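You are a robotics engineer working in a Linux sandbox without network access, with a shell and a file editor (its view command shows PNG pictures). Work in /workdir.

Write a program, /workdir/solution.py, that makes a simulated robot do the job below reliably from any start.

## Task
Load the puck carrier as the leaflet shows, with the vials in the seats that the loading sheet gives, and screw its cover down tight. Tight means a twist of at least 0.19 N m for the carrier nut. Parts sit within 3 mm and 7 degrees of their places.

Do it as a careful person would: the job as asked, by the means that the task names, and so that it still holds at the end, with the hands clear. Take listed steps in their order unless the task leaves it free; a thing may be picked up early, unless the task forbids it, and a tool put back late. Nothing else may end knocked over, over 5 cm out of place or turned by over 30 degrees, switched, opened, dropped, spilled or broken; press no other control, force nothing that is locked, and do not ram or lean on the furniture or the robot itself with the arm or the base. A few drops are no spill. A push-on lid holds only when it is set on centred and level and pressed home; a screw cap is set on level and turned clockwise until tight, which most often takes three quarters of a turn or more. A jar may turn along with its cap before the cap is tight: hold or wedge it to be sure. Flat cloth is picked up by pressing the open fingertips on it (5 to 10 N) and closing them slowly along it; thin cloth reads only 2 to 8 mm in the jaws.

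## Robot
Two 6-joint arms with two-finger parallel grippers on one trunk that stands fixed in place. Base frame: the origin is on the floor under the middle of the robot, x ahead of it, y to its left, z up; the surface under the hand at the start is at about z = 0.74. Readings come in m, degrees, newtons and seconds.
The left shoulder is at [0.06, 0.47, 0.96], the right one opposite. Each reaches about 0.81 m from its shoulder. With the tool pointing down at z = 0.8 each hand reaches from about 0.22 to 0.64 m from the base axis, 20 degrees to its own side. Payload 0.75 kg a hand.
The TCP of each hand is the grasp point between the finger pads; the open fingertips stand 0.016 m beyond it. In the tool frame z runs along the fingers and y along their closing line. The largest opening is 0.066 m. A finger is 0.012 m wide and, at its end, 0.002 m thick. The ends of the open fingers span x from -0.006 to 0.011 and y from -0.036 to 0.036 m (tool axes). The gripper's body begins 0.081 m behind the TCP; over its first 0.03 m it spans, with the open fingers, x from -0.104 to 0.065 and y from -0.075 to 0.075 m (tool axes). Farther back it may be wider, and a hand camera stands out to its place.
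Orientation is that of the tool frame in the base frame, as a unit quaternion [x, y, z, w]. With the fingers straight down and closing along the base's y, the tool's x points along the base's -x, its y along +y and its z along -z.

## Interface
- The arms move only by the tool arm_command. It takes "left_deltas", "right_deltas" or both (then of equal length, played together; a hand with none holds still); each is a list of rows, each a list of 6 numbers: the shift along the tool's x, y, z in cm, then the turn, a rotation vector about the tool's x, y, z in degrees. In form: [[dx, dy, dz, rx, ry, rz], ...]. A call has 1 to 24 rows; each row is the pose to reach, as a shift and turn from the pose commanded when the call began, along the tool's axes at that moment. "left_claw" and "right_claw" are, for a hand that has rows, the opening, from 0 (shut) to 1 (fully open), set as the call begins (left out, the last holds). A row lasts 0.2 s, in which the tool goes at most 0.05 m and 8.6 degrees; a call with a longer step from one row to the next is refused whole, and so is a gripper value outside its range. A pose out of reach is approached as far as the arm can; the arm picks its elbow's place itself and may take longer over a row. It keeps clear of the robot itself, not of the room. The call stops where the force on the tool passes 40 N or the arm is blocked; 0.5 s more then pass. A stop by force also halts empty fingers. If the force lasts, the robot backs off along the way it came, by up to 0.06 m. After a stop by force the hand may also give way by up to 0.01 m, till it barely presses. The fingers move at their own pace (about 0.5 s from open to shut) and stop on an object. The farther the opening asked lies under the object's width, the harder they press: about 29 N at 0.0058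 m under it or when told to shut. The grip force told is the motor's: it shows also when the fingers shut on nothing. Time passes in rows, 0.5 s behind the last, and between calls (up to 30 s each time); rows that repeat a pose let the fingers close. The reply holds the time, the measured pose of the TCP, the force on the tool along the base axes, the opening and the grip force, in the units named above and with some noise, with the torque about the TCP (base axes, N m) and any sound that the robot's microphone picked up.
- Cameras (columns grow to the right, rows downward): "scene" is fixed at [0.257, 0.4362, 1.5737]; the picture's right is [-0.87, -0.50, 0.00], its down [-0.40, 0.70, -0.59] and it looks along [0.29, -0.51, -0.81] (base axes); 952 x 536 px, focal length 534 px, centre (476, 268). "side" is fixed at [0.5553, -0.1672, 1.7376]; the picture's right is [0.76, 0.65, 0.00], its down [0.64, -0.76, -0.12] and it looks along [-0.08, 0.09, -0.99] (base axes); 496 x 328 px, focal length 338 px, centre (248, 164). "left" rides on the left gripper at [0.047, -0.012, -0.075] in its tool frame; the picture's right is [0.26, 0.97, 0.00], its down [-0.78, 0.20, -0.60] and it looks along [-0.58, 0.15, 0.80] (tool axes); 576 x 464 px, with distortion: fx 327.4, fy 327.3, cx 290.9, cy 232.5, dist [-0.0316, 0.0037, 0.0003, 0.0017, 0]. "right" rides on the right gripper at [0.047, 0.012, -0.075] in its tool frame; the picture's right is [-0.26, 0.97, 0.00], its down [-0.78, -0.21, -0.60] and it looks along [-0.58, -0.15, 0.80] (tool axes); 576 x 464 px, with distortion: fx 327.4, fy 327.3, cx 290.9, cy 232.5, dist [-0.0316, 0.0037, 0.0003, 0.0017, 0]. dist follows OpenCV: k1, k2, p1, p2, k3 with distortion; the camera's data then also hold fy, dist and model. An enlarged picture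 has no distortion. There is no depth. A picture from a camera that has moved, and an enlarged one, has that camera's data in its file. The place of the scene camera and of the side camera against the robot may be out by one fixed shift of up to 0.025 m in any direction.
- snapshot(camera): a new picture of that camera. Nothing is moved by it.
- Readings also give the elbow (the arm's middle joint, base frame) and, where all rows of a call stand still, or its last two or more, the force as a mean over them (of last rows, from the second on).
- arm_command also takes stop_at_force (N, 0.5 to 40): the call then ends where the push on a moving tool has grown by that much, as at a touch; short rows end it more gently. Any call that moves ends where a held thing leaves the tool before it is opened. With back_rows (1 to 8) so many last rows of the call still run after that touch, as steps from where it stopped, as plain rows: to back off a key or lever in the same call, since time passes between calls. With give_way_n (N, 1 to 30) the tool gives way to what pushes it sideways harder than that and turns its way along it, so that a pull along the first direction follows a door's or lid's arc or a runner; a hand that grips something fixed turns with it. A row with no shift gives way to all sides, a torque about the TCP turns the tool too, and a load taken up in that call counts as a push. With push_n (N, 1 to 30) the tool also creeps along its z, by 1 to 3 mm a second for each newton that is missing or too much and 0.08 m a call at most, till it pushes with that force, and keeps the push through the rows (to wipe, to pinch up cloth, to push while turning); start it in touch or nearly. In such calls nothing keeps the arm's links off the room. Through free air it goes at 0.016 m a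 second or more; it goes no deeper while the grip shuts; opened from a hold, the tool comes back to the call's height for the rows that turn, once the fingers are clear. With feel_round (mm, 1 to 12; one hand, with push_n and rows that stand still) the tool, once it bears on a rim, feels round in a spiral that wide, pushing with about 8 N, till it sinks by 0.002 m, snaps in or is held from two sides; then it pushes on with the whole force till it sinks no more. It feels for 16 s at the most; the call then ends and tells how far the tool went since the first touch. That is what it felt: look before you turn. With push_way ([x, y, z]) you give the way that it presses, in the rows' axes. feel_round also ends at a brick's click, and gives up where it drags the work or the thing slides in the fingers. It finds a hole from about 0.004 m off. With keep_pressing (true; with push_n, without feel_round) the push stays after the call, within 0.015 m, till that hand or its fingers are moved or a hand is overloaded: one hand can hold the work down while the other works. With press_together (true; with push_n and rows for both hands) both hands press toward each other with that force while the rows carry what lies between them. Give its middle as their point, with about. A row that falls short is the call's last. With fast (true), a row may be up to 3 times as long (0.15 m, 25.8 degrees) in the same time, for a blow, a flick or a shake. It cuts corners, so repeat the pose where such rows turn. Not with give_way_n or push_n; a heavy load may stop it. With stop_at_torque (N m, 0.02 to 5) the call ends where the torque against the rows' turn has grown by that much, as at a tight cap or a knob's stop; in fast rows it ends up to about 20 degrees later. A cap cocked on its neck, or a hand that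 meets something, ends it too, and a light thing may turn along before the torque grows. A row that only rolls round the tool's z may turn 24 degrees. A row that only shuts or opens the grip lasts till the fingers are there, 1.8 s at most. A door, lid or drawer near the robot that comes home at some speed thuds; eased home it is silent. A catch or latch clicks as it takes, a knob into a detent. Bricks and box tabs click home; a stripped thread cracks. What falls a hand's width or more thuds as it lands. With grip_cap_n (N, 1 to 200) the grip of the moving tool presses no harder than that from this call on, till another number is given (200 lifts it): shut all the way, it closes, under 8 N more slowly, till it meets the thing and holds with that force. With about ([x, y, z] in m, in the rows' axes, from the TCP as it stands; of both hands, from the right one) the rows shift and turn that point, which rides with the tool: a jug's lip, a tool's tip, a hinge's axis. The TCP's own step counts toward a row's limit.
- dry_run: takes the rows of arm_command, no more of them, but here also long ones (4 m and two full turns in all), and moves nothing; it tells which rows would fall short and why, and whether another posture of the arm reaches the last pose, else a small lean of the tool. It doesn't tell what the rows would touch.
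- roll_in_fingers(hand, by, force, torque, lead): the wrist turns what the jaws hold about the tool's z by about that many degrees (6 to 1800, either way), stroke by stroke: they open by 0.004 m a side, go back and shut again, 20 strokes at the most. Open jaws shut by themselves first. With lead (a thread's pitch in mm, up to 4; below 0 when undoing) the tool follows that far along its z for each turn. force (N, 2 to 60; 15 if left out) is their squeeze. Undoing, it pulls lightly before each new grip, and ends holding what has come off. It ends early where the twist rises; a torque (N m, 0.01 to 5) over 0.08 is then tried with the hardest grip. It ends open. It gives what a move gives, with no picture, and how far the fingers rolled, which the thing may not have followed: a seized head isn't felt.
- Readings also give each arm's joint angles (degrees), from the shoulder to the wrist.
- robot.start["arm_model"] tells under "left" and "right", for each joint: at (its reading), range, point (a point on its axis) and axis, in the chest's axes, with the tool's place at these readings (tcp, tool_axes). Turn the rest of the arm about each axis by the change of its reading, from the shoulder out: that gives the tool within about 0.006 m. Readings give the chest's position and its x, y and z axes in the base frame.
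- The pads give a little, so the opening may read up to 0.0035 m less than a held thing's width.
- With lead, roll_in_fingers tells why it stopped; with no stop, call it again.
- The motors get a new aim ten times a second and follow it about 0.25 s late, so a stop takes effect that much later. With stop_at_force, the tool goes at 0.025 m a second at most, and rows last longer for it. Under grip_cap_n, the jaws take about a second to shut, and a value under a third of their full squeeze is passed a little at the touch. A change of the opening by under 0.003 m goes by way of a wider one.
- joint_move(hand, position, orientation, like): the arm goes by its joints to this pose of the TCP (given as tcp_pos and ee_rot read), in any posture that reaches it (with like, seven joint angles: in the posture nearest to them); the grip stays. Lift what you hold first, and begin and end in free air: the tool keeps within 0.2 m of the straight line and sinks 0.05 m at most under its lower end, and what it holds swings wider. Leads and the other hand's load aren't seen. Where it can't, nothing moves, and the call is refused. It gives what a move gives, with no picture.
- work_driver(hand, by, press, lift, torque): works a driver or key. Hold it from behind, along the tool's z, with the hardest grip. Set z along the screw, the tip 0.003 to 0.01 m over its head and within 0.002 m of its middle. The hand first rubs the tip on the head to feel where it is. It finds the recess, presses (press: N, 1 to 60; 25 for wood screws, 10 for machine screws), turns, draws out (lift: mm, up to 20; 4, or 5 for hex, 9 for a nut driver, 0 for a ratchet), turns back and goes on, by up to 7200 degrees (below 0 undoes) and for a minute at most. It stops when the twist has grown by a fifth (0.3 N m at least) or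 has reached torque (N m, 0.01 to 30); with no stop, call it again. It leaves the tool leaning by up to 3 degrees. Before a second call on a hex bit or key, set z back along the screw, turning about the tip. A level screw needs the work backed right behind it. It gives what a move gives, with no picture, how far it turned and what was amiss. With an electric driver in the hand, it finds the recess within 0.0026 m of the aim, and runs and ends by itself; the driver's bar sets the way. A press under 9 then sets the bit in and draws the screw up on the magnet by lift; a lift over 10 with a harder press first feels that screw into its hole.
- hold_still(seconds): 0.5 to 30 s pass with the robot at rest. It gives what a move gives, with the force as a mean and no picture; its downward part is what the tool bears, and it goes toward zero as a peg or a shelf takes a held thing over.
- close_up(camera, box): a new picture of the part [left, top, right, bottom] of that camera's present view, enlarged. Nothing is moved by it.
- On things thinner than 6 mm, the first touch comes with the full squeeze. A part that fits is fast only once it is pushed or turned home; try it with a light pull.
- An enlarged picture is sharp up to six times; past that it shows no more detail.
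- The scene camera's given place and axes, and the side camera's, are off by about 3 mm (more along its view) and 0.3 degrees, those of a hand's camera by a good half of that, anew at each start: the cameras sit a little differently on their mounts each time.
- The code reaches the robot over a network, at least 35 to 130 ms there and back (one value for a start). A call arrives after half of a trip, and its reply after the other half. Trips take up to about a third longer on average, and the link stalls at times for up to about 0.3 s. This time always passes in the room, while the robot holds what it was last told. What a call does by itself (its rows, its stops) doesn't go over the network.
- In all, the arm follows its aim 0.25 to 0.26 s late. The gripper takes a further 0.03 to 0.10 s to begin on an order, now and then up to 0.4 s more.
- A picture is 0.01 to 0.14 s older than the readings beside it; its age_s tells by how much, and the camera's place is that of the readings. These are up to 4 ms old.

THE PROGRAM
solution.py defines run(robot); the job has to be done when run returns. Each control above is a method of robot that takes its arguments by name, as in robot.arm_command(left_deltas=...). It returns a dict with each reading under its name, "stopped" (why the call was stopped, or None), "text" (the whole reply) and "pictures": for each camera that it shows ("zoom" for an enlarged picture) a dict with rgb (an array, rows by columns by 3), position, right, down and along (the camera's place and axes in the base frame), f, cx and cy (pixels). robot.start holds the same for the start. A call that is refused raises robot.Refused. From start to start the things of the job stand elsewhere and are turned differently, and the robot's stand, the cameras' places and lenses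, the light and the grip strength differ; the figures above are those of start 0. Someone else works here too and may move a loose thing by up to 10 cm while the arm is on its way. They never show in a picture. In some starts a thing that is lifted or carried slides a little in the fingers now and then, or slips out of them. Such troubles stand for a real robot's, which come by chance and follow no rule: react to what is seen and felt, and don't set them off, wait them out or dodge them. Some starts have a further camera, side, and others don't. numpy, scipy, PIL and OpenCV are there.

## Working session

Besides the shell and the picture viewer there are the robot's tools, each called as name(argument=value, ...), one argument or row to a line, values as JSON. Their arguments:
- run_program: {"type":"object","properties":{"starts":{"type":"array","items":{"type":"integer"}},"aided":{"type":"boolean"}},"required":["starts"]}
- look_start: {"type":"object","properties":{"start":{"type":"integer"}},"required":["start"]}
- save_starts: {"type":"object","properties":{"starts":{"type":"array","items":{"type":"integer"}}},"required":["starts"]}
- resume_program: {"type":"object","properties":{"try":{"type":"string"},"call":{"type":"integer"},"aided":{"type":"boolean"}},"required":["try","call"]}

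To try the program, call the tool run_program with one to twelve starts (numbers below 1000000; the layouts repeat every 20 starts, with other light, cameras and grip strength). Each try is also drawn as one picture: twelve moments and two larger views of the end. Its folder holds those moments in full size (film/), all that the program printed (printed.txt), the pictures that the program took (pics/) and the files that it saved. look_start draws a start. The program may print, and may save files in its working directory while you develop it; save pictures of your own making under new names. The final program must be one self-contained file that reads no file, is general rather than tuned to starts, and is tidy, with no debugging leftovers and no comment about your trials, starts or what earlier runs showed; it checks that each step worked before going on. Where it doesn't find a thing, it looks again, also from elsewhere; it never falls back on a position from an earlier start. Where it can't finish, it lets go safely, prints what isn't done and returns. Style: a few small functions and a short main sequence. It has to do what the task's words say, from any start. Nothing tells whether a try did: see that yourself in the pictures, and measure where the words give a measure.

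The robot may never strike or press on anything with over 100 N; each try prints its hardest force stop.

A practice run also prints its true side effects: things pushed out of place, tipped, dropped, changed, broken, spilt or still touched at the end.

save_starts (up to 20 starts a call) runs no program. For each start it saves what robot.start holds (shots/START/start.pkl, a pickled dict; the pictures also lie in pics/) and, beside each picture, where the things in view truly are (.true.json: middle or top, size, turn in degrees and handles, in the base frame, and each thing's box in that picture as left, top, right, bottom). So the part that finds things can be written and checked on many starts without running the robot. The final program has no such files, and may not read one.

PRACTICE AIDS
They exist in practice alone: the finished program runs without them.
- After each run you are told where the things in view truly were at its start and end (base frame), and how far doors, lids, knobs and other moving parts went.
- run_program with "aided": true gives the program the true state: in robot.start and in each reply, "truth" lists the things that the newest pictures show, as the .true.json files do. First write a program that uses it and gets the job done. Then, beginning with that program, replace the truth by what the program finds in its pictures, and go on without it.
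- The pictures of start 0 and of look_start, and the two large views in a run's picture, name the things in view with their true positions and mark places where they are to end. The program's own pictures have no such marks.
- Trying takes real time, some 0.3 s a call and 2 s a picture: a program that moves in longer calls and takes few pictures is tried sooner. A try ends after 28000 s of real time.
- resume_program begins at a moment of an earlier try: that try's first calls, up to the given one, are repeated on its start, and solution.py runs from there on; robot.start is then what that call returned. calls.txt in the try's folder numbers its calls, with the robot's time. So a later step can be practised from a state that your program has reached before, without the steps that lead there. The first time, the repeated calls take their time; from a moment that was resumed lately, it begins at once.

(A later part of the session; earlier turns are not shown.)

View /workdir/w/m0.png

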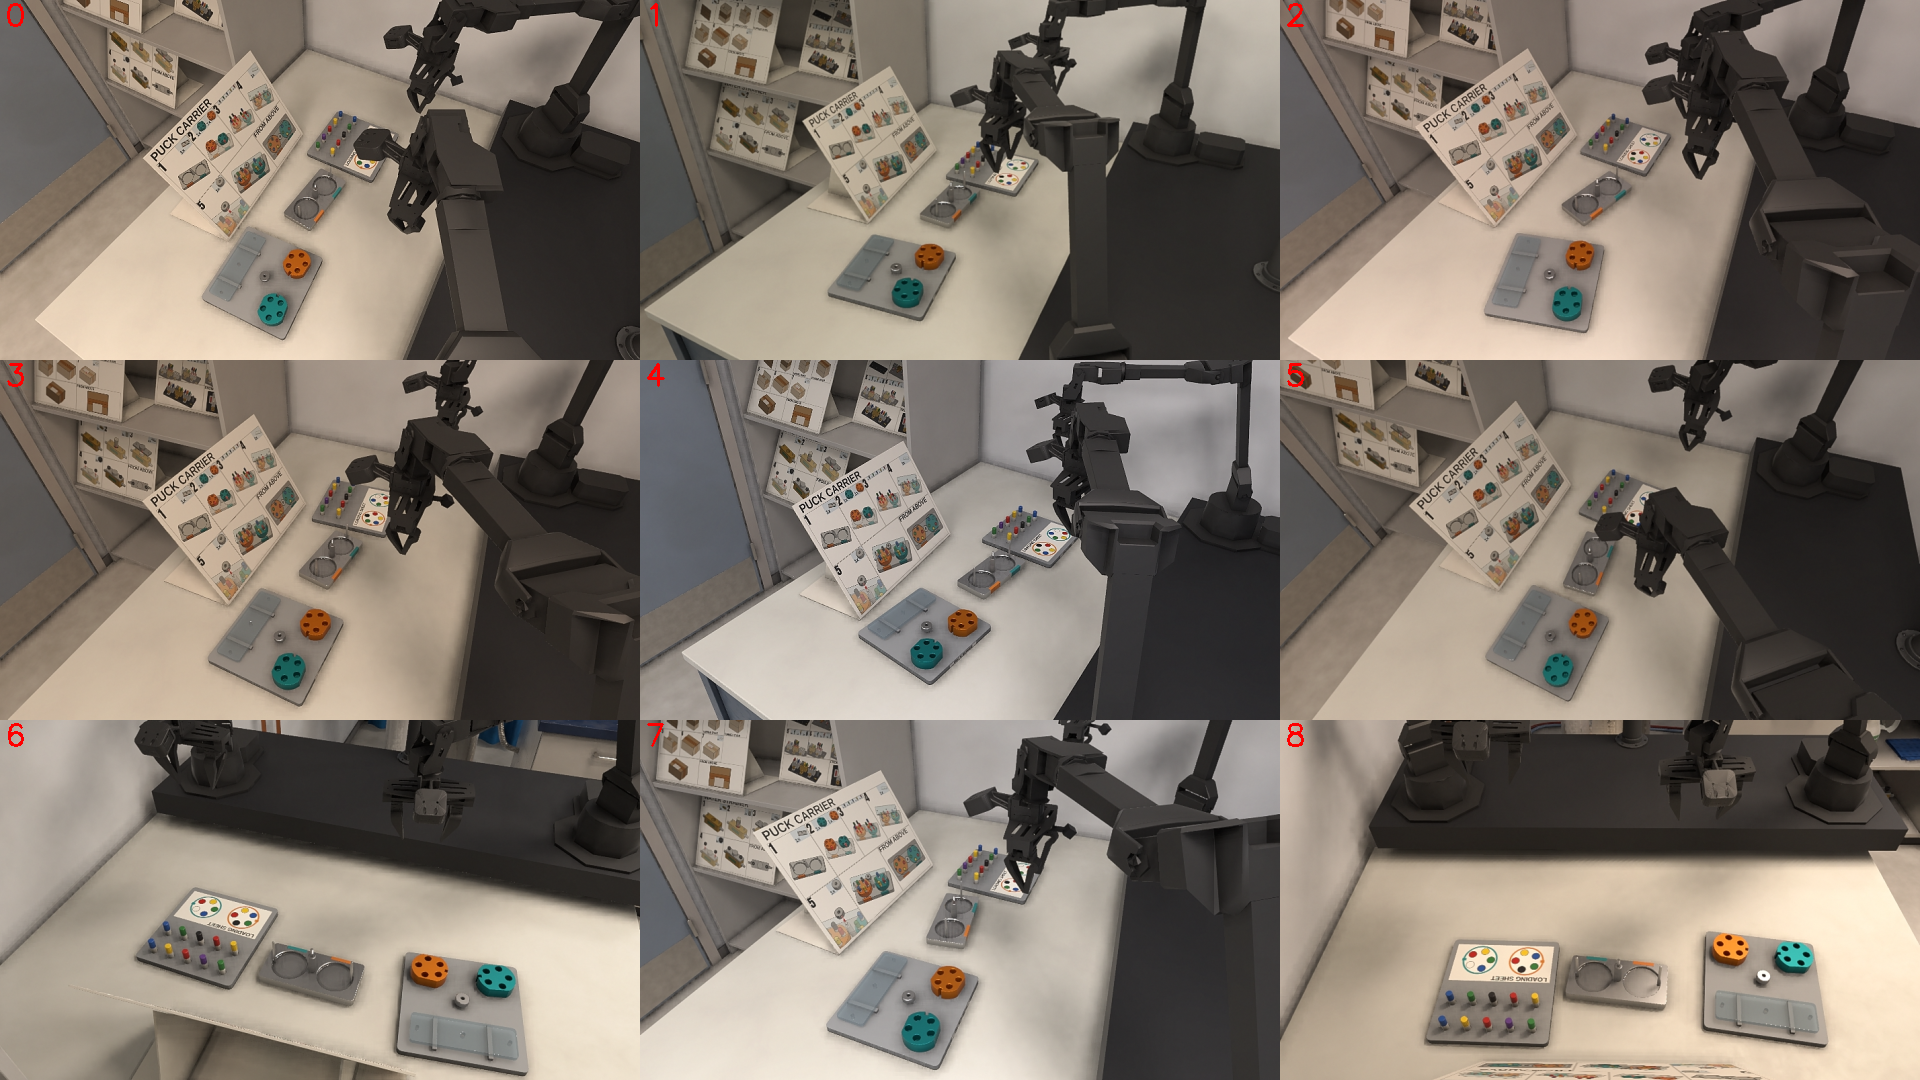

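View /workdir/w/m9.png

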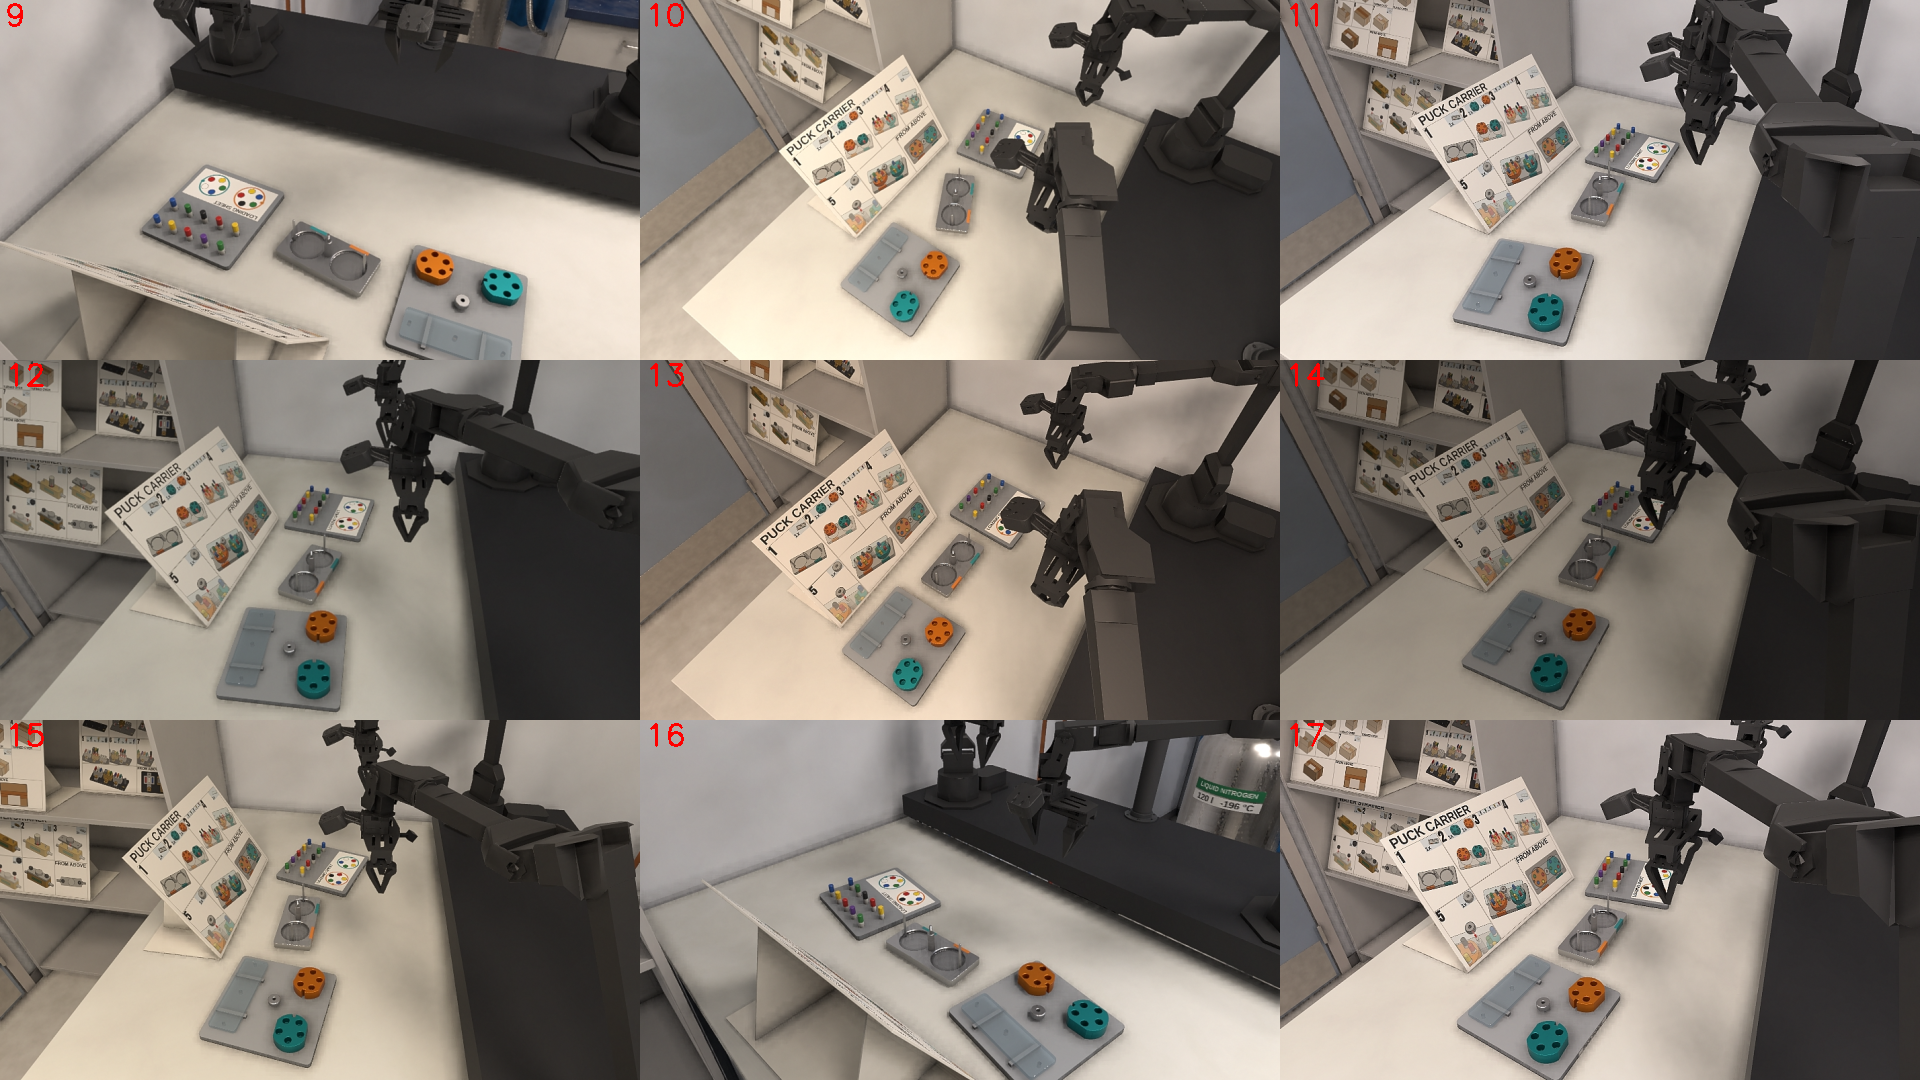

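```bash
cd /workdir; cat > w/tr.py <<'E'
import json,glob
def things(i):
    d={}
    for f in glob.glob(f'/workdir/shots/{i}/pics/*.true.json'):
        for t in json.load(open(f))['things']:
            d[(t['name'],tuple(t['centre']))]=t
    return list(d.values())
if __name__=='__main__':
  for i in range(20):
    T=things(i)
    print('==',i)
    for t in sorted(T,key=lambda t:t['name']):
        if 'sample' not in t['name']: print('  ',t['name'],t['centre'],t['size'],t['yaw'],t['foot_top_z'], {k:v for k,v in t.items() if k not in('name','centre','size','yaw','foot_top_z','box','tilt')})
    print('  ',[(t['name'].split()[0],*t['centre'][:2]) for t in T if 'sample' in t['name']][:12], set(tuple(t['size']) for t in T if 'sample' in t['name']))
E
python3 w/tr.py
```

```text
== 0
   carrier cover [0.601, 0.23, 0.763] [0.174, 0.056, 0.008] -85.0 [0.759, 0.767] {}
   carrier nut [0.529, 0.223, 0.76] [0.025, 0.025, 0.016] 95.0 [0.752, 0.768] {}
   orange vial puck [0.48, 0.158, 0.763] [0.067, 0.058, 0.022] 89.0 [0.752, 0.774] {}
   puck carrier [0.541, -0.036, 0.779] [0.184, 0.088, 0.078] -94.0 [0.74, 0.818] {}
   teal vial puck [0.468, 0.277, 0.763] [0.067, 0.058, 0.022] -79.0 [0.752, 0.774] {}
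   vial board [0.542, -0.269, 0.746] [0.21, 0.22, 0.012] -89.0 [0.74, 0.752] {}
   [('red', 0.627, -0.267), ('yellow', 0.575, -0.192), ('blue', 0.579, -0.344), ('green', 0.625, -0.191), ('black', 0.577, -0.268), ('green', 0.578, -0.306), ('blue', 0.629, -0.343), ('red', 0.576, -0.23), ('yellow', 0.628, -0.305), ('purple', 0.626, -0.229)] {(0.012, 0.012, 0.04)}
== 1
   carrier cover [0.594, 0.255, 0.763] [0.174, 0.056, 0.008] -82.0 [0.759, 0.767] {}
   carrier nut [0.521, 0.246, 0.76] [0.025, 0.025, 0.016] 98.0 [0.752, 0.768] {}
   orange vial puck [0.475, 0.179, 0.763] [0.067, 0.058, 0.022] 92.0 [0.752, 0.774] {}
   puck board [0.526, 0.246, 0.75] [0.21, 0.22, 0.02] -82.0 [0.74, 0.76] {}
   puck carrier [0.538, -0.048, 0.779] [0.184, 0.088, 0.078] -91.0 [0.74, 0.818] {}
   teal vial puck [0.459, 0.298, 0.763] [0.067, 0.058, 0.022] -76.0 [0.752, 0.774] {}
   vial board [0.511, -0.271, 0.746] [0.21, 0.22, 0.012] -89.0 [0.74, 0.752] {}
   [('red', 0.596, -0.269), ('yellow', 0.545, -0.194), ('blue', 0.548, -0.346), ('green', 0.595, -0.193), ('black', 0.546, -0.27), ('green', 0.547, -0.308), ('blue', 0.598, -0.345), ('red', 0.546, -0.232), ('yellow', 0.597, -0.307)] {(0.012, 0.012, 0.04)}
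== 2
   carrier cover [0.595, 0.249, 0.763] [0.174, 0.056, 0.008] -75.0 [0.759, 0.767] {}
   carrier nut [0.524, 0.23, 0.76] [0.025, 0.025, 0.016] 105.0 [0.752, 0.768] {}
   orange vial puck [0.486, 0.158, 0.763] [0.067, 0.058, 0.022] 99.0 [0.752, 0.774] {}
   puck carrier [0.534, -0.035, 0.779] [0.184, 0.088, 0.078] -110.0 [0.74, 0.818] {}
   teal vial puck [0.455, 0.274, 0.763] [0.067, 0.058, 0.022] -69.0 [0.752, 0.774] {}
   vial board [0.55, -0.282, 0.746] [0.21, 0.22, 0.012] -93.0 [0.74, 0.752] {}
   [('red', 0.635, -0.286), ('yellow', 0.589, -0.208), ('blue', 0.581, -0.36), ('green', 0.639, -0.211), ('black', 0.585, -0.284), ('green', 0.583, -0.322), ('blue', 0.631, -0.362), ('red', 0.587, -0.246), ('yellow', 0.633, -0.324), ('purple', 0.637, -0.248)] {(0.012, 0.012, 0.04)}
== 3
   carrier cover [0.614, 0.219, 0.763] [0.174, 0.056, 0.008] -93.0 [0.759, 0.767] {}
   carrier nut [0.541, 0.223, 0.76] [0.025, 0.025, 0.016] 87.0 [0.752, 0.768] {}
   orange vial puck [0.483, 0.165, 0.763] [0.067, 0.058, 0.022] 81.0 [0.752, 0.774] {}
   puck board [0.546, 0.222, 0.75] [0.21, 0.22, 0.02] -93.0 [0.74, 0.76] {}
   puck carrier [0.528, -0.046, 0.779] [0.184, 0.088, 0.078] -99.0 [0.74, 0.818] {}
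   teal vial puck [0.489, 0.285, 0.763] [0.067, 0.058, 0.022] -87.0 [0.752, 0.774] {}
   vial board [0.54, -0.281, 0.746] [0.21, 0.22, 0.012] -87.0 [0.74, 0.752] {}
   [('red', 0.625, -0.276), ('yellow', 0.57, -0.203), ('blue', 0.579, -0.355), ('green', 0.62, -0.2), ('black', 0.575, -0.279), ('green', 0.577, -0.317), ('blue', 0.629, -0.352), ('red', 0.572, -0.241), ('yellow', 0.627, -0.314)] {(0.012, 0.012, 0.04)}
== 4
   carrier cover [0.605, 0.213, 0.763] [0.174, 0.056, 0.008] -94.0 [0.759, 0.767] {}
   carrier nut [0.533, 0.219, 0.76] [0.025, 0.025, 0.016] 86.0 [0.752, 0.768] {}
   orange vial puck [0.473, 0.163, 0.763] [0.067, 0.058, 0.022] 80.0 [0.752, 0.774] {}
   puck carrier [0.524, -0.047, 0.779] [0.184, 0.088, 0.078] -95.0 [0.74, 0.818] {}
   teal vial puck [0.483, 0.283, 0.763] [0.067, 0.058, 0.022] -88.0 [0.752, 0.774] {}
   vial board [0.522, -0.269, 0.746] [0.21, 0.22, 0.012] -91.0 [0.74, 0.752] {}
   [('red', 0.607, -0.27), ('yellow', 0.558, -0.194), ('blue', 0.557, -0.346), ('green', 0.608, -0.194), ('black', 0.557, -0.27), ('green', 0.557, -0.308), ('blue', 0.607, -0.346), ('red', 0.558, -0.232), ('yellow', 0.607, -0.308), ('purple', 0.608, -0.232)] {(0.012, 0.012, 0.04)}
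== 5
   carrier cover [0.611, 0.205, 0.763] [0.174, 0.056, 0.008] -95.0 [0.759, 0.767] {}
   carrier nut [0.538, 0.211, 0.76] [0.025, 0.025, 0.016] 85.0 [0.752, 0.768] {}
   orange vial puck [0.478, 0.156, 0.763] [0.067, 0.058, 0.022] 79.0 [0.752, 0.774] {}
   puck board [0.543, 0.211, 0.75] [0.21, 0.22, 0.02] -95.0 [0.74, 0.76] {}
   puck carrier [0.528, -0.019, 0.779] [0.184, 0.088, 0.078] -88.0 [0.74, 0.818] {}
   teal vial puck [0.488, 0.276, 0.763] [0.067, 0.058, 0.022] -89.0 [0.752, 0.774] {}
   vial board [0.504, -0.261, 0.746] [0.21, 0.22, 0.012] -99.0 [0.74, 0.752] {}
   [('red', 0.588, -0.274), ('yellow', 0.55, -0.191), ('blue', 0.527, -0.341), ('green', 0.6, -0.199), ('black', 0.539, -0.266), ('green', 0.533, -0.304), ('blue', 0.576, -0.349), ('red', 0.544, -0.229), ('yellow', 0.582, -0.311)] {(0.012, 0.012, 0.04)}
== 6
   carrier cover [0.601, 0.237, 0.763] [0.174, 0.056, 0.008] -83.0 [0.759, 0.767] {}
   carrier nut [0.528, 0.228, 0.76] [0.025, 0.025, 0.016] 97.0 [0.752, 0.768] {}
   orange vial puck [0.481, 0.162, 0.763] [0.067, 0.058, 0.022] 91.0 [0.752, 0.774] {}
   puck board [0.533, 0.229, 0.75] [0.21, 0.22, 0.02] -83.0 [0.74, 0.76] {}
   puck carrier [0.543, -0.048, 0.779] [0.184, 0.088, 0.078] -90.0 [0.74, 0.818] {}
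   teal vial puck [0.466, 0.281, 0.763] [0.067, 0.058, 0.022] -77.0 [0.752, 0.774] {}
   vial board [0.507, -0.28, 0.746] [0.21, 0.22, 0.012] -93.0 [0.74, 0.752] {}
   [('red', 0.592, -0.284), ('yellow', 0.546, -0.206), ('blue', 0.539, -0.358), ('green', 0.596, -0.208), ('black', 0.542, -0.282), ('green', 0.541, -0.32), ('blue', 0.589, -0.36), ('red', 0.544, -0.244), ('yellow', 0.591, -0.322)] {(0.012, 0.012, 0.04)}
== 7
   carrier cover [0.594, 0.213, 0.763] [0.174, 0.056, 0.008] -89.0 [0.759, 0.767] {}
   carrier nut [0.521, 0.211, 0.76] [0.025, 0.025, 0.016] 91.0 [0.752, 0.768] {}
   orange vial puck [0.467, 0.149, 0.763] [0.067, 0.058, 0.022] 85.0 [0.752, 0.774] {}
   puck board [0.526, 0.211, 0.75] [0.21, 0.22, 0.02] -89.0 [0.74, 0.76] {}
   puck carrier [0.54, -0.052, 0.779] [0.184, 0.088, 0.078] -81.0 [0.74, 0.818] {}
   teal vial puck [0.464, 0.27, 0.763] [0.067, 0.058, 0.022] -83.0 [0.752, 0.774] {}
   vial board [0.508, -0.291, 0.746] [0.21, 0.22, 0.012] -92.0 [0.74, 0.752] {}
   [('red', 0.592, -0.294), ('yellow', 0.545, -0.216), ('blue', 0.54, -0.368), ('green', 0.595, -0.218), ('black', 0.542, -0.292), ('green', 0.541, -0.33), ('blue', 0.59, -0.37), ('red', 0.544, -0.254), ('yellow', 0.591, -0.332)] {(0.012, 0.012, 0.04)}
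== 8
   carrier cover [0.596, 0.212, 0.763] [0.174, 0.056, 0.008] -99.0 [0.759, 0.767] {}
   carrier nut [0.524, 0.223, 0.76] [0.025, 0.025, 0.016] 81.0 [0.752, 0.768] {}
   orange vial puck [0.461, 0.172, 0.763] [0.067, 0.058, 0.022] 75.0 [0.752, 0.774] {}
   puck board [0.529, 0.222, 0.75] [0.21, 0.22, 0.02] -99.0 [0.74, 0.76] {}
   puck carrier [0.527, -0.047, 0.779] [0.184, 0.088, 0.078] -97.0 [0.74, 0.818] {}
   teal vial puck [0.479, 0.291, 0.763] [0.067, 0.058, 0.022] -93.0 [0.752, 0.774] {}
   vial board [0.543, -0.27, 0.746] [0.21, 0.22, 0.012] -92.0 [0.74, 0.752] {}
   [('red', 0.628, -0.272), ('yellow', 0.58, -0.195), ('blue', 0.576, -0.347), ('green', 0.63, -0.196), ('black', 0.578, -0.271), ('green', 0.577, -0.309), ('blue', 0.626, -0.348), ('red', 0.579, -0.233), ('yellow', 0.627, -0.31)] {(0.012, 0.012, 0.04)}
== 9
   carrier cover [0.614, 0.234, 0.763] [0.174, 0.056, 0.008] -89.0 [0.759, 0.767] {}
   carrier nut [0.541, 0.233, 0.76] [0.025, 0.025, 0.016] 91.0 [0.752, 0.768] {}
   orange vial puck [0.487, 0.171, 0.763] [0.067, 0.058, 0.022] 85.0 [0.752, 0.774] {}
   puck carrier [0.531, -0.021, 0.779] [0.184, 0.088, 0.078] -100.0 [0.74, 0.818] {}
   teal vial puck [0.485, 0.292, 0.763] [0.067, 0.058, 0.022] -83.0 [0.752, 0.774] {}
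   vial board [0.508, -0.281, 0.746] [0.21, 0.22, 0.012] -94.0 [0.74, 0.752] {}
   [('red', 0.593, -0.287), ('yellow', 0.549, -0.208), ('blue', 0.538, -0.359), ('green', 0.599, -0.211), ('black', 0.543, -0.283), ('green', 0.541, -0.321), ('blue', 0.588, -0.363), ('red', 0.546, -0.245), ('yellow', 0.59, -0.325), ('purple', 0.596, -0.249)] {(0.012, 0.012, 0.04)}
== 10
   carrier cover [0.608, 0.218, 0.763] [0.174, 0.056, 0.008] -90.0 [0.759, 0.767] {}
   carrier nut [0.535, 0.218, 0.76] [0.025, 0.025, 0.016] 90.0 [0.752, 0.768] {}
   orange vial puck [0.479, 0.158, 0.763] [0.067, 0.058, 0.022] 84.0 [0.752, 0.774] {}
   puck carrier [0.539, -0.032, 0.779] [0.184, 0.088, 0.078] -65.0 [0.74, 0.818] {}
   teal vial puck [0.48, 0.278, 0.763] [0.067, 0.058, 0.022] -84.0 [0.752, 0.774] {}
   vial board [0.54, -0.3, 0.746] [0.21, 0.22, 0.012] -85.0 [0.74, 0.752] {}
   [('red', 0.624, -0.293), ('yellow', 0.568, -0.222), ('blue', 0.582, -0.373), ('green', 0.617, -0.217), ('black', 0.575, -0.297), ('green', 0.578, -0.335), ('blue', 0.631, -0.368), ('red', 0.571, -0.259), ('yellow', 0.628, -0.331), ('purple', 0.621, -0.255)] {(0.012, 0.012, 0.04)}
== 11
   carrier cover [0.598, 0.271, 0.763] [0.174, 0.056, 0.008] -76.0 [0.759, 0.767] {}
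   carrier nut [0.527, 0.254, 0.76] [0.025, 0.025, 0.016] 104.0 [0.752, 0.768] {}
   orange vial puck [0.488, 0.182, 0.763] [0.067, 0.058, 0.022] 98.0 [0.752, 0.774] {}
   puck carrier [0.529, -0.053, 0.779] [0.184, 0.088, 0.078] -82.0 [0.74, 0.818] {}
   teal vial puck [0.46, 0.299, 0.763] [0.067, 0.058, 0.022] -70.0 [0.752, 0.774] {}
   vial board [0.536, -0.288, 0.746] [0.21, 0.22, 0.012] -90.0 [0.74, 0.752] {}
   [('red', 0.621, -0.287), ('yellow', 0.571, -0.212), ('blue', 0.571, -0.364), ('green', 0.621, -0.211), ('black', 0.571, -0.288), ('green', 0.571, -0.326), ('blue', 0.621, -0.363), ('red', 0.571, -0.25), ('yellow', 0.621, -0.325), ('purple', 0.621, -0.249)] {(0.012, 0.012, 0.04)}
== 12
   carrier cover [0.597, 0.222, 0.763] [0.174, 0.056, 0.008] -84.0 [0.759, 0.767] {}
   carrier nut [0.524, 0.214, 0.76] [0.025, 0.025, 0.016] 96.0 [0.752, 0.768] {}
   orange vial puck [0.475, 0.149, 0.763] [0.067, 0.058, 0.022] 90.0 [0.752, 0.774] {}
   puck carrier [0.536, -0.019, 0.779] [0.184, 0.088, 0.078] -102.0 [0.74, 0.818] {}
   teal vial puck [0.463, 0.269, 0.763] [0.067, 0.058, 0.022] -78.0 [0.752, 0.774] {}
   vial board [0.54, -0.286, 0.746] [0.21, 0.22, 0.012] -95.0 [0.74, 0.752] {}
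   [('red', 0.625, -0.293), ('yellow', 0.582, -0.213), ('blue', 0.569, -0.365), ('green', 0.631, -0.218), ('black', 0.575, -0.289), ('green', 0.572, -0.327), ('blue', 0.618, -0.369), ('red', 0.578, -0.251), ('yellow', 0.622, -0.331), ('purple', 0.628, -0.256)] {(0.012, 0.012, 0.04)}
== 13
   carrier cover [0.598, 0.208, 0.763] [0.174, 0.056, 0.008] -92.0 [0.759, 0.767] {}
   carrier nut [0.525, 0.212, 0.76] [0.025, 0.025, 0.016] 88.0 [0.752, 0.768] {}
   orange vial puck [0.467, 0.154, 0.763] [0.067, 0.058, 0.022] 82.0 [0.752, 0.774] {}
   puck carrier [0.543, -0.033, 0.779] [0.184, 0.088, 0.078] -93.0 [0.74, 0.818] {}
   teal vial puck [0.472, 0.274, 0.763] [0.067, 0.058, 0.022] -86.0 [0.752, 0.774] {}
   vial board [0.533, -0.275, 0.746] [0.21, 0.22, 0.012] -94.0 [0.74, 0.752] {}
   [('red', 0.617, -0.281), ('yellow', 0.573, -0.202), ('blue', 0.562, -0.353), ('green', 0.623, -0.205), ('black', 0.568, -0.277), ('green', 0.565, -0.315), ('blue', 0.612, -0.357), ('red', 0.57, -0.239), ('yellow', 0.615, -0.319), ('purple', 0.62, -0.243)] {(0.012, 0.012, 0.04)}
== 14
   carrier cover [0.596, 0.23, 0.763] [0.174, 0.056, 0.008] -89.0 [0.759, 0.767] {}
   carrier nut [0.523, 0.229, 0.76] [0.025, 0.025, 0.016] 91.0 [0.752, 0.768] {}
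   orange vial puck [0.469, 0.168, 0.763] [0.067, 0.058, 0.022] 85.0 [0.752, 0.774] {}
   puck board [0.528, 0.229, 0.75] [0.21, 0.22, 0.02] -89.0 [0.74, 0.76] {}
   puck carrier [0.542, -0.032, 0.779] [0.184, 0.088, 0.078] -87.0 [0.74, 0.818] {}
   teal vial puck [0.467, 0.288, 0.763] [0.067, 0.058, 0.022] -83.0 [0.752, 0.774] {}
   vial board [0.529, -0.28, 0.746] [0.21, 0.22, 0.012] -94.0 [0.74, 0.752] {}
   [('red', 0.614, -0.285), ('yellow', 0.569, -0.206), ('blue', 0.559, -0.358), ('green', 0.619, -0.21), ('black', 0.564, -0.282), ('green', 0.562, -0.32), ('blue', 0.609, -0.361), ('red', 0.567, -0.244), ('yellow', 0.612, -0.323)] {(0.012, 0.012, 0.04)}
== 15
   carrier cover [0.608, 0.227, 0.763] [0.174, 0.056, 0.008] -96.0 [0.759, 0.767] {}
   carrier nut [0.535, 0.235, 0.76] [0.025, 0.025, 0.016] 84.0 [0.752, 0.768] {}
   orange vial puck [0.474, 0.181, 0.763] [0.067, 0.058, 0.022] 78.0 [0.752, 0.774] {}
   puck carrier [0.539, -0.017, 0.779] [0.184, 0.088, 0.078] -89.0 [0.74, 0.818] {}
   teal vial puck [0.487, 0.3, 0.763] [0.067, 0.058, 0.022] -90.0 [0.752, 0.774] {}
   vial board [0.514, -0.272, 0.746] [0.21, 0.22, 0.012] -105.0 [0.74, 0.752] {}
   [('red', 0.596, -0.293), ('yellow', 0.567, -0.207), ('blue', 0.528, -0.354), ('green', 0.615, -0.22), ('black', 0.547, -0.281), ('green', 0.538, -0.317), ('blue', 0.576, -0.367), ('red', 0.557, -0.244), ('yellow', 0.586, -0.33), ('purple', 0.606, -0.257)] {(0.012, 0.012, 0.04)}
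== 16
   carrier cover [0.598, 0.203, 0.763] [0.174, 0.056, 0.008] -97.0 [0.759, 0.767] {}
   carrier nut [0.525, 0.212, 0.76] [0.025, 0.025, 0.016] 83.0 [0.752, 0.768] {}
   orange vial puck [0.463, 0.16, 0.763] [0.067, 0.058, 0.022] 77.0 [0.752, 0.774] {}
   puck board [0.53, 0.212, 0.75] [0.21, 0.22, 0.02] -97.0 [0.74, 0.76] {}
   puck carrier [0.544, -0.043, 0.779] [0.184, 0.088, 0.078] -84.0 [0.74, 0.818] {}
   teal vial puck [0.478, 0.279, 0.763] [0.067, 0.058, 0.022] -91.0 [0.752, 0.774] {}
   vial board [0.505, -0.279, 0.746] [0.21, 0.22, 0.012] -97.0 [0.74, 0.752] {}
   [('red', 0.59, -0.289), ('yellow', 0.549, -0.207), ('blue', 0.531, -0.358), ('green', 0.599, -0.213), ('black', 0.54, -0.283), ('green', 0.535, -0.321), ('blue', 0.581, -0.364), ('red', 0.545, -0.245), ('yellow', 0.585, -0.327)] {(0.012, 0.012, 0.04)}
== 17
   carrier cover [0.6, 0.191, 0.763] [0.174, 0.056, 0.008] -97.0 [0.759, 0.767] {}
   carrier nut [0.528, 0.2, 0.76] [0.025, 0.025, 0.016] 83.0 [0.752, 0.768] {}
   orange vial puck [0.466, 0.148, 0.763] [0.067, 0.058, 0.022] 77.0 [0.752, 0.774] {}
   puck board [0.533, 0.2, 0.75] [0.21, 0.22, 0.02] -97.0 [0.74, 0.76] {}
   puck carrier [0.534, -0.039, 0.779] [0.184, 0.088, 0.078] -92.0 [0.74, 0.818] {}
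   teal vial puck [0.481, 0.267, 0.763] [0.067, 0.058, 0.022] -91.0 [0.752, 0.774] {}
   vial board [0.529, -0.297, 0.746] [0.21, 0.22, 0.012] -83.0 [0.74, 0.752] {}
   [('red', 0.613, -0.287), ('yellow', 0.555, -0.217), ('blue', 0.573, -0.368), ('green', 0.604, -0.211), ('black', 0.564, -0.293), ('green', 0.568, -0.331), ('blue', 0.622, -0.362), ('red', 0.559, -0.255), ('yellow', 0.618, -0.325)] {(0.012, 0.012, 0.04)}
== 18
   carrier cover [0.606, 0.238, 0.763] [0.174, 0.056, 0.008] -84.0 [0.759, 0.767] {}
   carrier nut [0.534, 0.23, 0.76] [0.025, 0.025, 0.016] 96.0 [0.752, 0.768] {}
   orange vial puck [0.486, 0.164, 0.763] [0.067, 0.058, 0.022] 90.0 [0.752, 0.774] {}
   puck carrier [0.528, -0.015, 0.779] [0.184, 0.088, 0.078] -89.0 [0.74, 0.818] {}
   teal vial puck [0.472, 0.284, 0.763] [0.067, 0.058, 0.022] -78.0 [0.752, 0.774] {}
   vial board [0.525, -0.265, 0.746] [0.21, 0.22, 0.012] -99.0 [0.74, 0.752] {}
   [('red', 0.609, -0.279), ('yellow', 0.572, -0.196), ('blue', 0.548, -0.346), ('green', 0.622, -0.204), ('black', 0.56, -0.271), ('green', 0.554, -0.308), ('blue', 0.597, -0.354), ('red', 0.566, -0.233), ('yellow', 0.603, -0.316), ('purple', 0.616, -0.241)] {(0.012, 0.012, 0.04)}
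== 19
   carrier cover [0.603, 0.237, 0.763] [0.174, 0.056, 0.008] -81.0 [0.759, 0.767] {}
   carrier nut [0.531, 0.226, 0.76] [0.025, 0.025, 0.016] 99.0 [0.752, 0.768] {}
   orange vial puck [0.486, 0.158, 0.763] [0.067, 0.058, 0.022] 93.0 [0.752, 0.774] {}
   puck carrier [0.528, -0.015, 0.779] [0.184, 0.088, 0.078] -88.0 [0.74, 0.818] {}
   teal vial puck [0.468, 0.277, 0.763] [0.067, 0.058, 0.022] -75.0 [0.752, 0.774] {}
   vial board [0.512, -0.265, 0.746] [0.21, 0.22, 0.012] -101.0 [0.74, 0.752] {}
   [('red', 0.595, -0.281), ('yellow', 0.56, -0.197), ('blue', 0.531, -0.346), ('green', 0.609, -0.207), ('black', 0.546, -0.272), ('green', 0.539, -0.309), ('blue', 0.581, -0.356), ('red', 0.553, -0.234), ('yellow', 0.588, -0.319), ('purple', 0.602, -0.244)] {(0.012, 0.012, 0.04)}
```

```bash
cd /workdir; cat > solution.py <<'E'
def run(robot):
    for cam, box in [("scene",[215,70,440,360]),("scene",[225,190,345,300]),("scene",[280,130,390,240]),("scene",[330,80,440,190]),("scene",[280,250,390,360]),("scene",[330,190,440,300]),
                     ("scene",[415,240,525,350]),("scene",[295,335,485,510]),("side",[235,130,315,210]),("side",[280,55,380,150]),("right",[195,85,400,280]),("right",[365,250,576,464])]:
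        r = robot.close_up(camera=cam, box=box)
        print(r["text"][:300], {k:(v if k!='rgb' else v.shape) for k,v in r["pictures"]["zoom"].items()})
E
```

```text
(no output)
```

run_program(
  starts=[0],
)

```text
start 0: the program ran to its end; ended at 1 s after 12 calls; force stops 0; side effects: none; picture: runs/002_start0/film.png
truly, at the start (base frame, m): puck carrier middle [0.541, -0.036, 0.779], turned -94.0 degrees; orange vial puck middle [0.48, 0.158, 0.763], turned 89.0 degrees; teal vial puck middle [0.468, 0.277, 0.763], turned -79.0 degrees; red sample vial middle [0.627, -0.267, 0.763], turned 91.0 degrees; yellow sample vial middle [0.575, -0.192, 0.763], turned 91.0 degrees; blue sample vial middle [0.579, -0.344, 0.763], turned 91.0 degrees; green sample vial middle [0.625, -0.191, 0.763], turned 91.0 degrees; black sample vial middle [0.577, -0.268, 0.763], turned 91.0 degrees; green sample vial middle [0.578, -0.306, 0.763], turned 91.0 degrees; blue sample vial middle [0.629, -0.343, 0.763], turned 91.0 degrees; red sample vial middle [0.576, -0.23, 0.763], turned 91.0 degrees; yellow sample vial middle [0.628, -0.305, 0.763], turned 91.0 degrees; carrier cover middle [0.601, 0.23, 0.763], turned -85.0 degrees; carrier nut middle [0.529, 0.223, 0.76], turned 95.0 degrees; vial board middle [0.542, -0.269, 0.746], turned -89.0 degrees; purple sample vial middle [0.626, -0.229, 0.763], turned 91.0 degrees
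truly, at the end (base frame, m): puck carrier middle [0.541, -0.036, 0.779], turned -94.0 degrees; orange vial puck middle [0.48, 0.158, 0.763], turned 89.0 degrees; teal vial puck middle [0.468, 0.277, 0.763], turned -79.0 degrees; red sample vial middle [0.627, -0.267, 0.763], turned 91.0 degrees; yellow sample vial middle [0.575, -0.192, 0.763], turned 91.0 degrees; blue sample vial middle [0.579, -0.344, 0.763], turned 91.0 degrees; green sample vial middle [0.625, -0.191, 0.763], turned 91.0 degrees; black sample vial middle [0.577, -0.268, 0.763], turned 91.0 degrees; green sample vial middle [0.578, -0.306, 0.763], turned 91.0 degrees; blue sample vial middle [0.629, -0.343, 0.763], turned 91.0 degrees; red sample vial middle [0.576, -0.23, 0.763], turned 91.0 degrees; yellow sample vial middle [0.628, -0.305, 0.763], turned 91.0 degrees; carrier cover middle [0.601, 0.23, 0.763], turned -85.0 degrees; carrier nut middle [0.529, 0.223, 0.76], turned 95.0 degrees; vial board middle [0.542, -0.269, 0.746], turned -89.0 degrees; purple sample vial middle [0.626, -0.229, 0.763], turned 91.0 degrees
91]), 'f': 2601.2, 'cx': 919.4, 'cy': 916.1, 'age_s': 0.057, 'rgb': (536, 952, 3)}
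4.87 times; it has an f, cx and cy of its own {'position': array([0.257 , 0.4362, 1.5737]), 'right': array([-0.866, -0.5  ,  0.   ]), 'down': array([-0.4046,  0.7007, -0.5877]), 'along': array([ 0.2939, -0.509 , -0.8091]), 'f': 2601.2, 'cx': 1163.1, 'cy': 87.7, 'age_s': 0.044, 'rgb': (536, 952, 3)}
4.87 times; it has an f, cx and cy of its own {'position': array([0.257 , 0.4362, 1.5737]), 'right': array([-0.866, -0.5  ,  0.   ]), 'down': array([-0.4046,  0.7007, -0.5877]), 'along': array([ 0.2939, -0.509 , -0.8091]), 'f': 2601.2, 'cx': 919.4, 'cy': 380.1, 'age_s': 0.031, 'rgb': (536, 952, 3)}
4.87 times; it has an f, cx and cy of its own {'position': array([0.257 , 0.4362, 1.5737]), 'right': array([-0.866, -0.5  ,  0.   ]), 'down': array([-0.4046,  0.7007, -0.5877]), 'along': array([ 0.2939, -0.509 , -0.8091]), 'f': 2601.2, 'cx': 505.2, 'cy': 136.4, 'age_s': 0.085, 'rgb': (536, 952, 3)}
3.06 times; it has an f, cx and cy of its own {'position': array([0.257 , 0.4362, 1.5737]), 'right': array([-0.866, -0.5  ,  0.   ]), 'down': array([-0.4046,  0.7007, -0.5877]), 'along': array([ 0.2939, -0.509 , -0.8091]), 'f': 1635.0, 'cx': 739.4, 'cy': -205.2, 'age_s': 0.062, 'rgb': (536, 952, 3)}
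4.10 times; it has an f, cx and cy of its own {'position': array([ 0.5553, -0.1672,  1.7376]), 'right': array([0.7621, 0.6474, 0.    ]), 'down': array([ 0.6424, -0.7563, -0.1239]), 'along': array([-0.0802,  0.0944, -0.9923]), 'f': 1386.5, 'cx': 137.3, 'cy': 139.4, 'age_s': 0.066, 'rgb': (328, 496, 3)}
3.45 times; it has an f, cx and cy of its own {'position': array([ 0.5553, -0.1672,  1.7376]), 'right': array([0.7621, 0.6474, 0.    ]), 'down': array([ 0.6424, -0.7563, -0.1239]), 'along': array([-0.0802,  0.0944, -0.9923]), 'f': 1167.6, 'cx': -35.1, 'cy': 376.3, 'age_s': 0.043, 'rgb': (328, 496, 3)}
2.34 times; it has an f, cx and cy of its own {'position': array([ 0.3135, -0.1987,  1.1343]), 'right': array([ 0.2536,  0.967 , -0.023 ]), 'down': array([ 0.7876, -0.1926,  0.5853]), 'along': array([ 0.5616, -0.1666, -0.8105]), 'f': 766.5, 'cx': 272.9, 'cy': 349.0, 'age_s': 0.027, 'rgb': (461, 576, 3)}
2.08 times; it has an f, cx and cy of its own {'position': array([ 0.3135, -0.1987,  1.1343]), 'right': array([ 0.2536,  0.967 , -0.0229]), 'down': array([ 0.7875, -0.1926,  0.5853]), 'along': array([ 0.5616, -0.1665, -0.8104]), 'f': 680.9, 'cx': -60.9, 'cy': -36.5, 'age_s': 0.038, 'rgb': (461, 576, 3)}
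```

```bash
cd /workdir; ls runs/* runs/*/pics; cat runs/002*/calls.txt; head -c 1500 runs/002*/printed.txt; cat > w/mo.py <<'E'
import sys,cv2,numpy as np
# mo.py out cols width files...
out,cols,w=sys.argv[1],int(sys.argv[2]),int(sys.argv[3])
ims=[]
for f in sys.argv[4:]:
    im=cv2.imread(f)
    im=cv2.resize(im,(w,int(im.shape[0]*w/im.shape[1])),interpolation=cv2.INTER_AREA if w<im.shape[1] else cv2.INTER_CUBIC)
    cv2.putText(im,f.split('/')[-1][:-4],(4,16),0,0.55,(0,0,255),1,cv2.LINE_AA)
    ims.append(im)
h=max(i.shape[0] for i in ims)
ims=[np.vstack([i,np.zeros((h-i.shape[0],w,3),np.uint8)]) for i in ims]
while len(ims)%cols: ims.append(np.zeros_like(ims[0]))
cv2.imwrite(out,np.vstack([np.hstack(ims[i:i+cols]) for i in range(0,len(ims),cols)]))
E
python3 w/mo.py w/a.png 2 952 $(ls runs/002*/pics/*zoom*.png | head -6); python3 w/mo.py w/b.png 2 952 $(ls runs/002*/pics/*zoom*.png | tail -6)
```

```text
runs/002_start0:
calls.txt
film
film.png
pics
printed.txt
solution.py

runs/002_start0/pics:
000_left.json
000_left.png
000_right.json
000_right.png
000_scene.json
000_scene.png
000_side.json
000_side.png
001_zoom.json
001_zoom.png
002_zoom.json
002_zoom.png
003_zoom.json
003_zoom.png
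004_zoom.json
004_zoom.png
005_zoom.json
005_zoom.png
006_zoom.json
006_zoom.png
007_zoom.json
007_zoom.png
008_zoom.json
008_zoom.png
009_zoom.json
009_zoom.png
010_zoom.json
010_zoom.png
011_zoom.json
011_zoom.png
012_zoom.json
012_zoom.png
1 0.1 s close_up
2 0.2 s close_up
3 0.3 s close_up
4 0.4 s close_up
5 0.5 s close_up
6 0.7 s close_up
7 0.8 s close_up
8 0.9 s close_up
9 1.0 s close_up
10 1.1 s close_up
11 1.2 s close_up
12 1.3 s close_up
1.85 times; it has an f, cx and cy of its own {'position': array([0.257 , 0.4362, 1.5737]), 'right': array([-0.866, -0.5  ,  0.   ]), 'down': array([-0.4046,  0.7007, -0.5877]), 'along': array([ 0.2939, -0.509 , -0.8091]), 'f': 986.6, 'cx': 750.5, 'cy': 366.0, 'age_s': 0.059, 'rgb': (536, 952, 3)}
4.87 times; it has an f, cx and cy of its own {'position': array([0.257 , 0.4362, 1.5737]), 'right': array([-0.866, -0.5  ,  0.   ]), 'down': array([-0.4046,  0.7007, -0.5877]), 'along': array([ 0.2939, -0.509 , -0.8091]), 'f': 2601.2, 'cx': 1406.7, 'cy': 380.1, 'age_s': 0.036, 'rgb': (536, 952, 3)}
4.87 times; it has an f, cx and cy of its own {'position': array([0.257 , 0.4362, 1.5737]), 'right': array([-0.866, -0.5  ,  0.   ]), 'down': array([-0.4046,  0.7007, -0.5877]), 'along': array([ 0.2939, -0.509 , -0.8091]), 'f': 2601.2, 'cx': 1163.1, 'cy': 672.4, 'age_s': 0.089, 'rgb': (536, 952, 3)}
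4.87 times; it has an f, cx and cy of its own {'position': array([0.257 , 0.4362, 1.5737]), 'right': array([-0.866, -0.5  ,  0.   ]), 'down': array([-0.4046,  0.7007, -0.5877]), 'along': array([ 0.2939, -0.509 , -0.8091]), 'f': 2601.2, 'cx': 919.4, 'cy': 916.1, 'age_s': 0.057, 'rgb': (536, 952, 3)}
4.87 times; it has an f, cx and cy of its own {'position': array([0.257 , 0.4362, 1.5737]), 'right': array([-0.866, -0.5  ,  0.   ]), 'down': array([-0.4046,  0.7007, -0.5877]), 'along': array([ 0.2939, -0.509 , -0.8091]), 'f': 2601.2, 'cx': 1163.1, 'cy': 87.7, 'age_s': 0.044, 'rgb': (536, 952, 3)}
```

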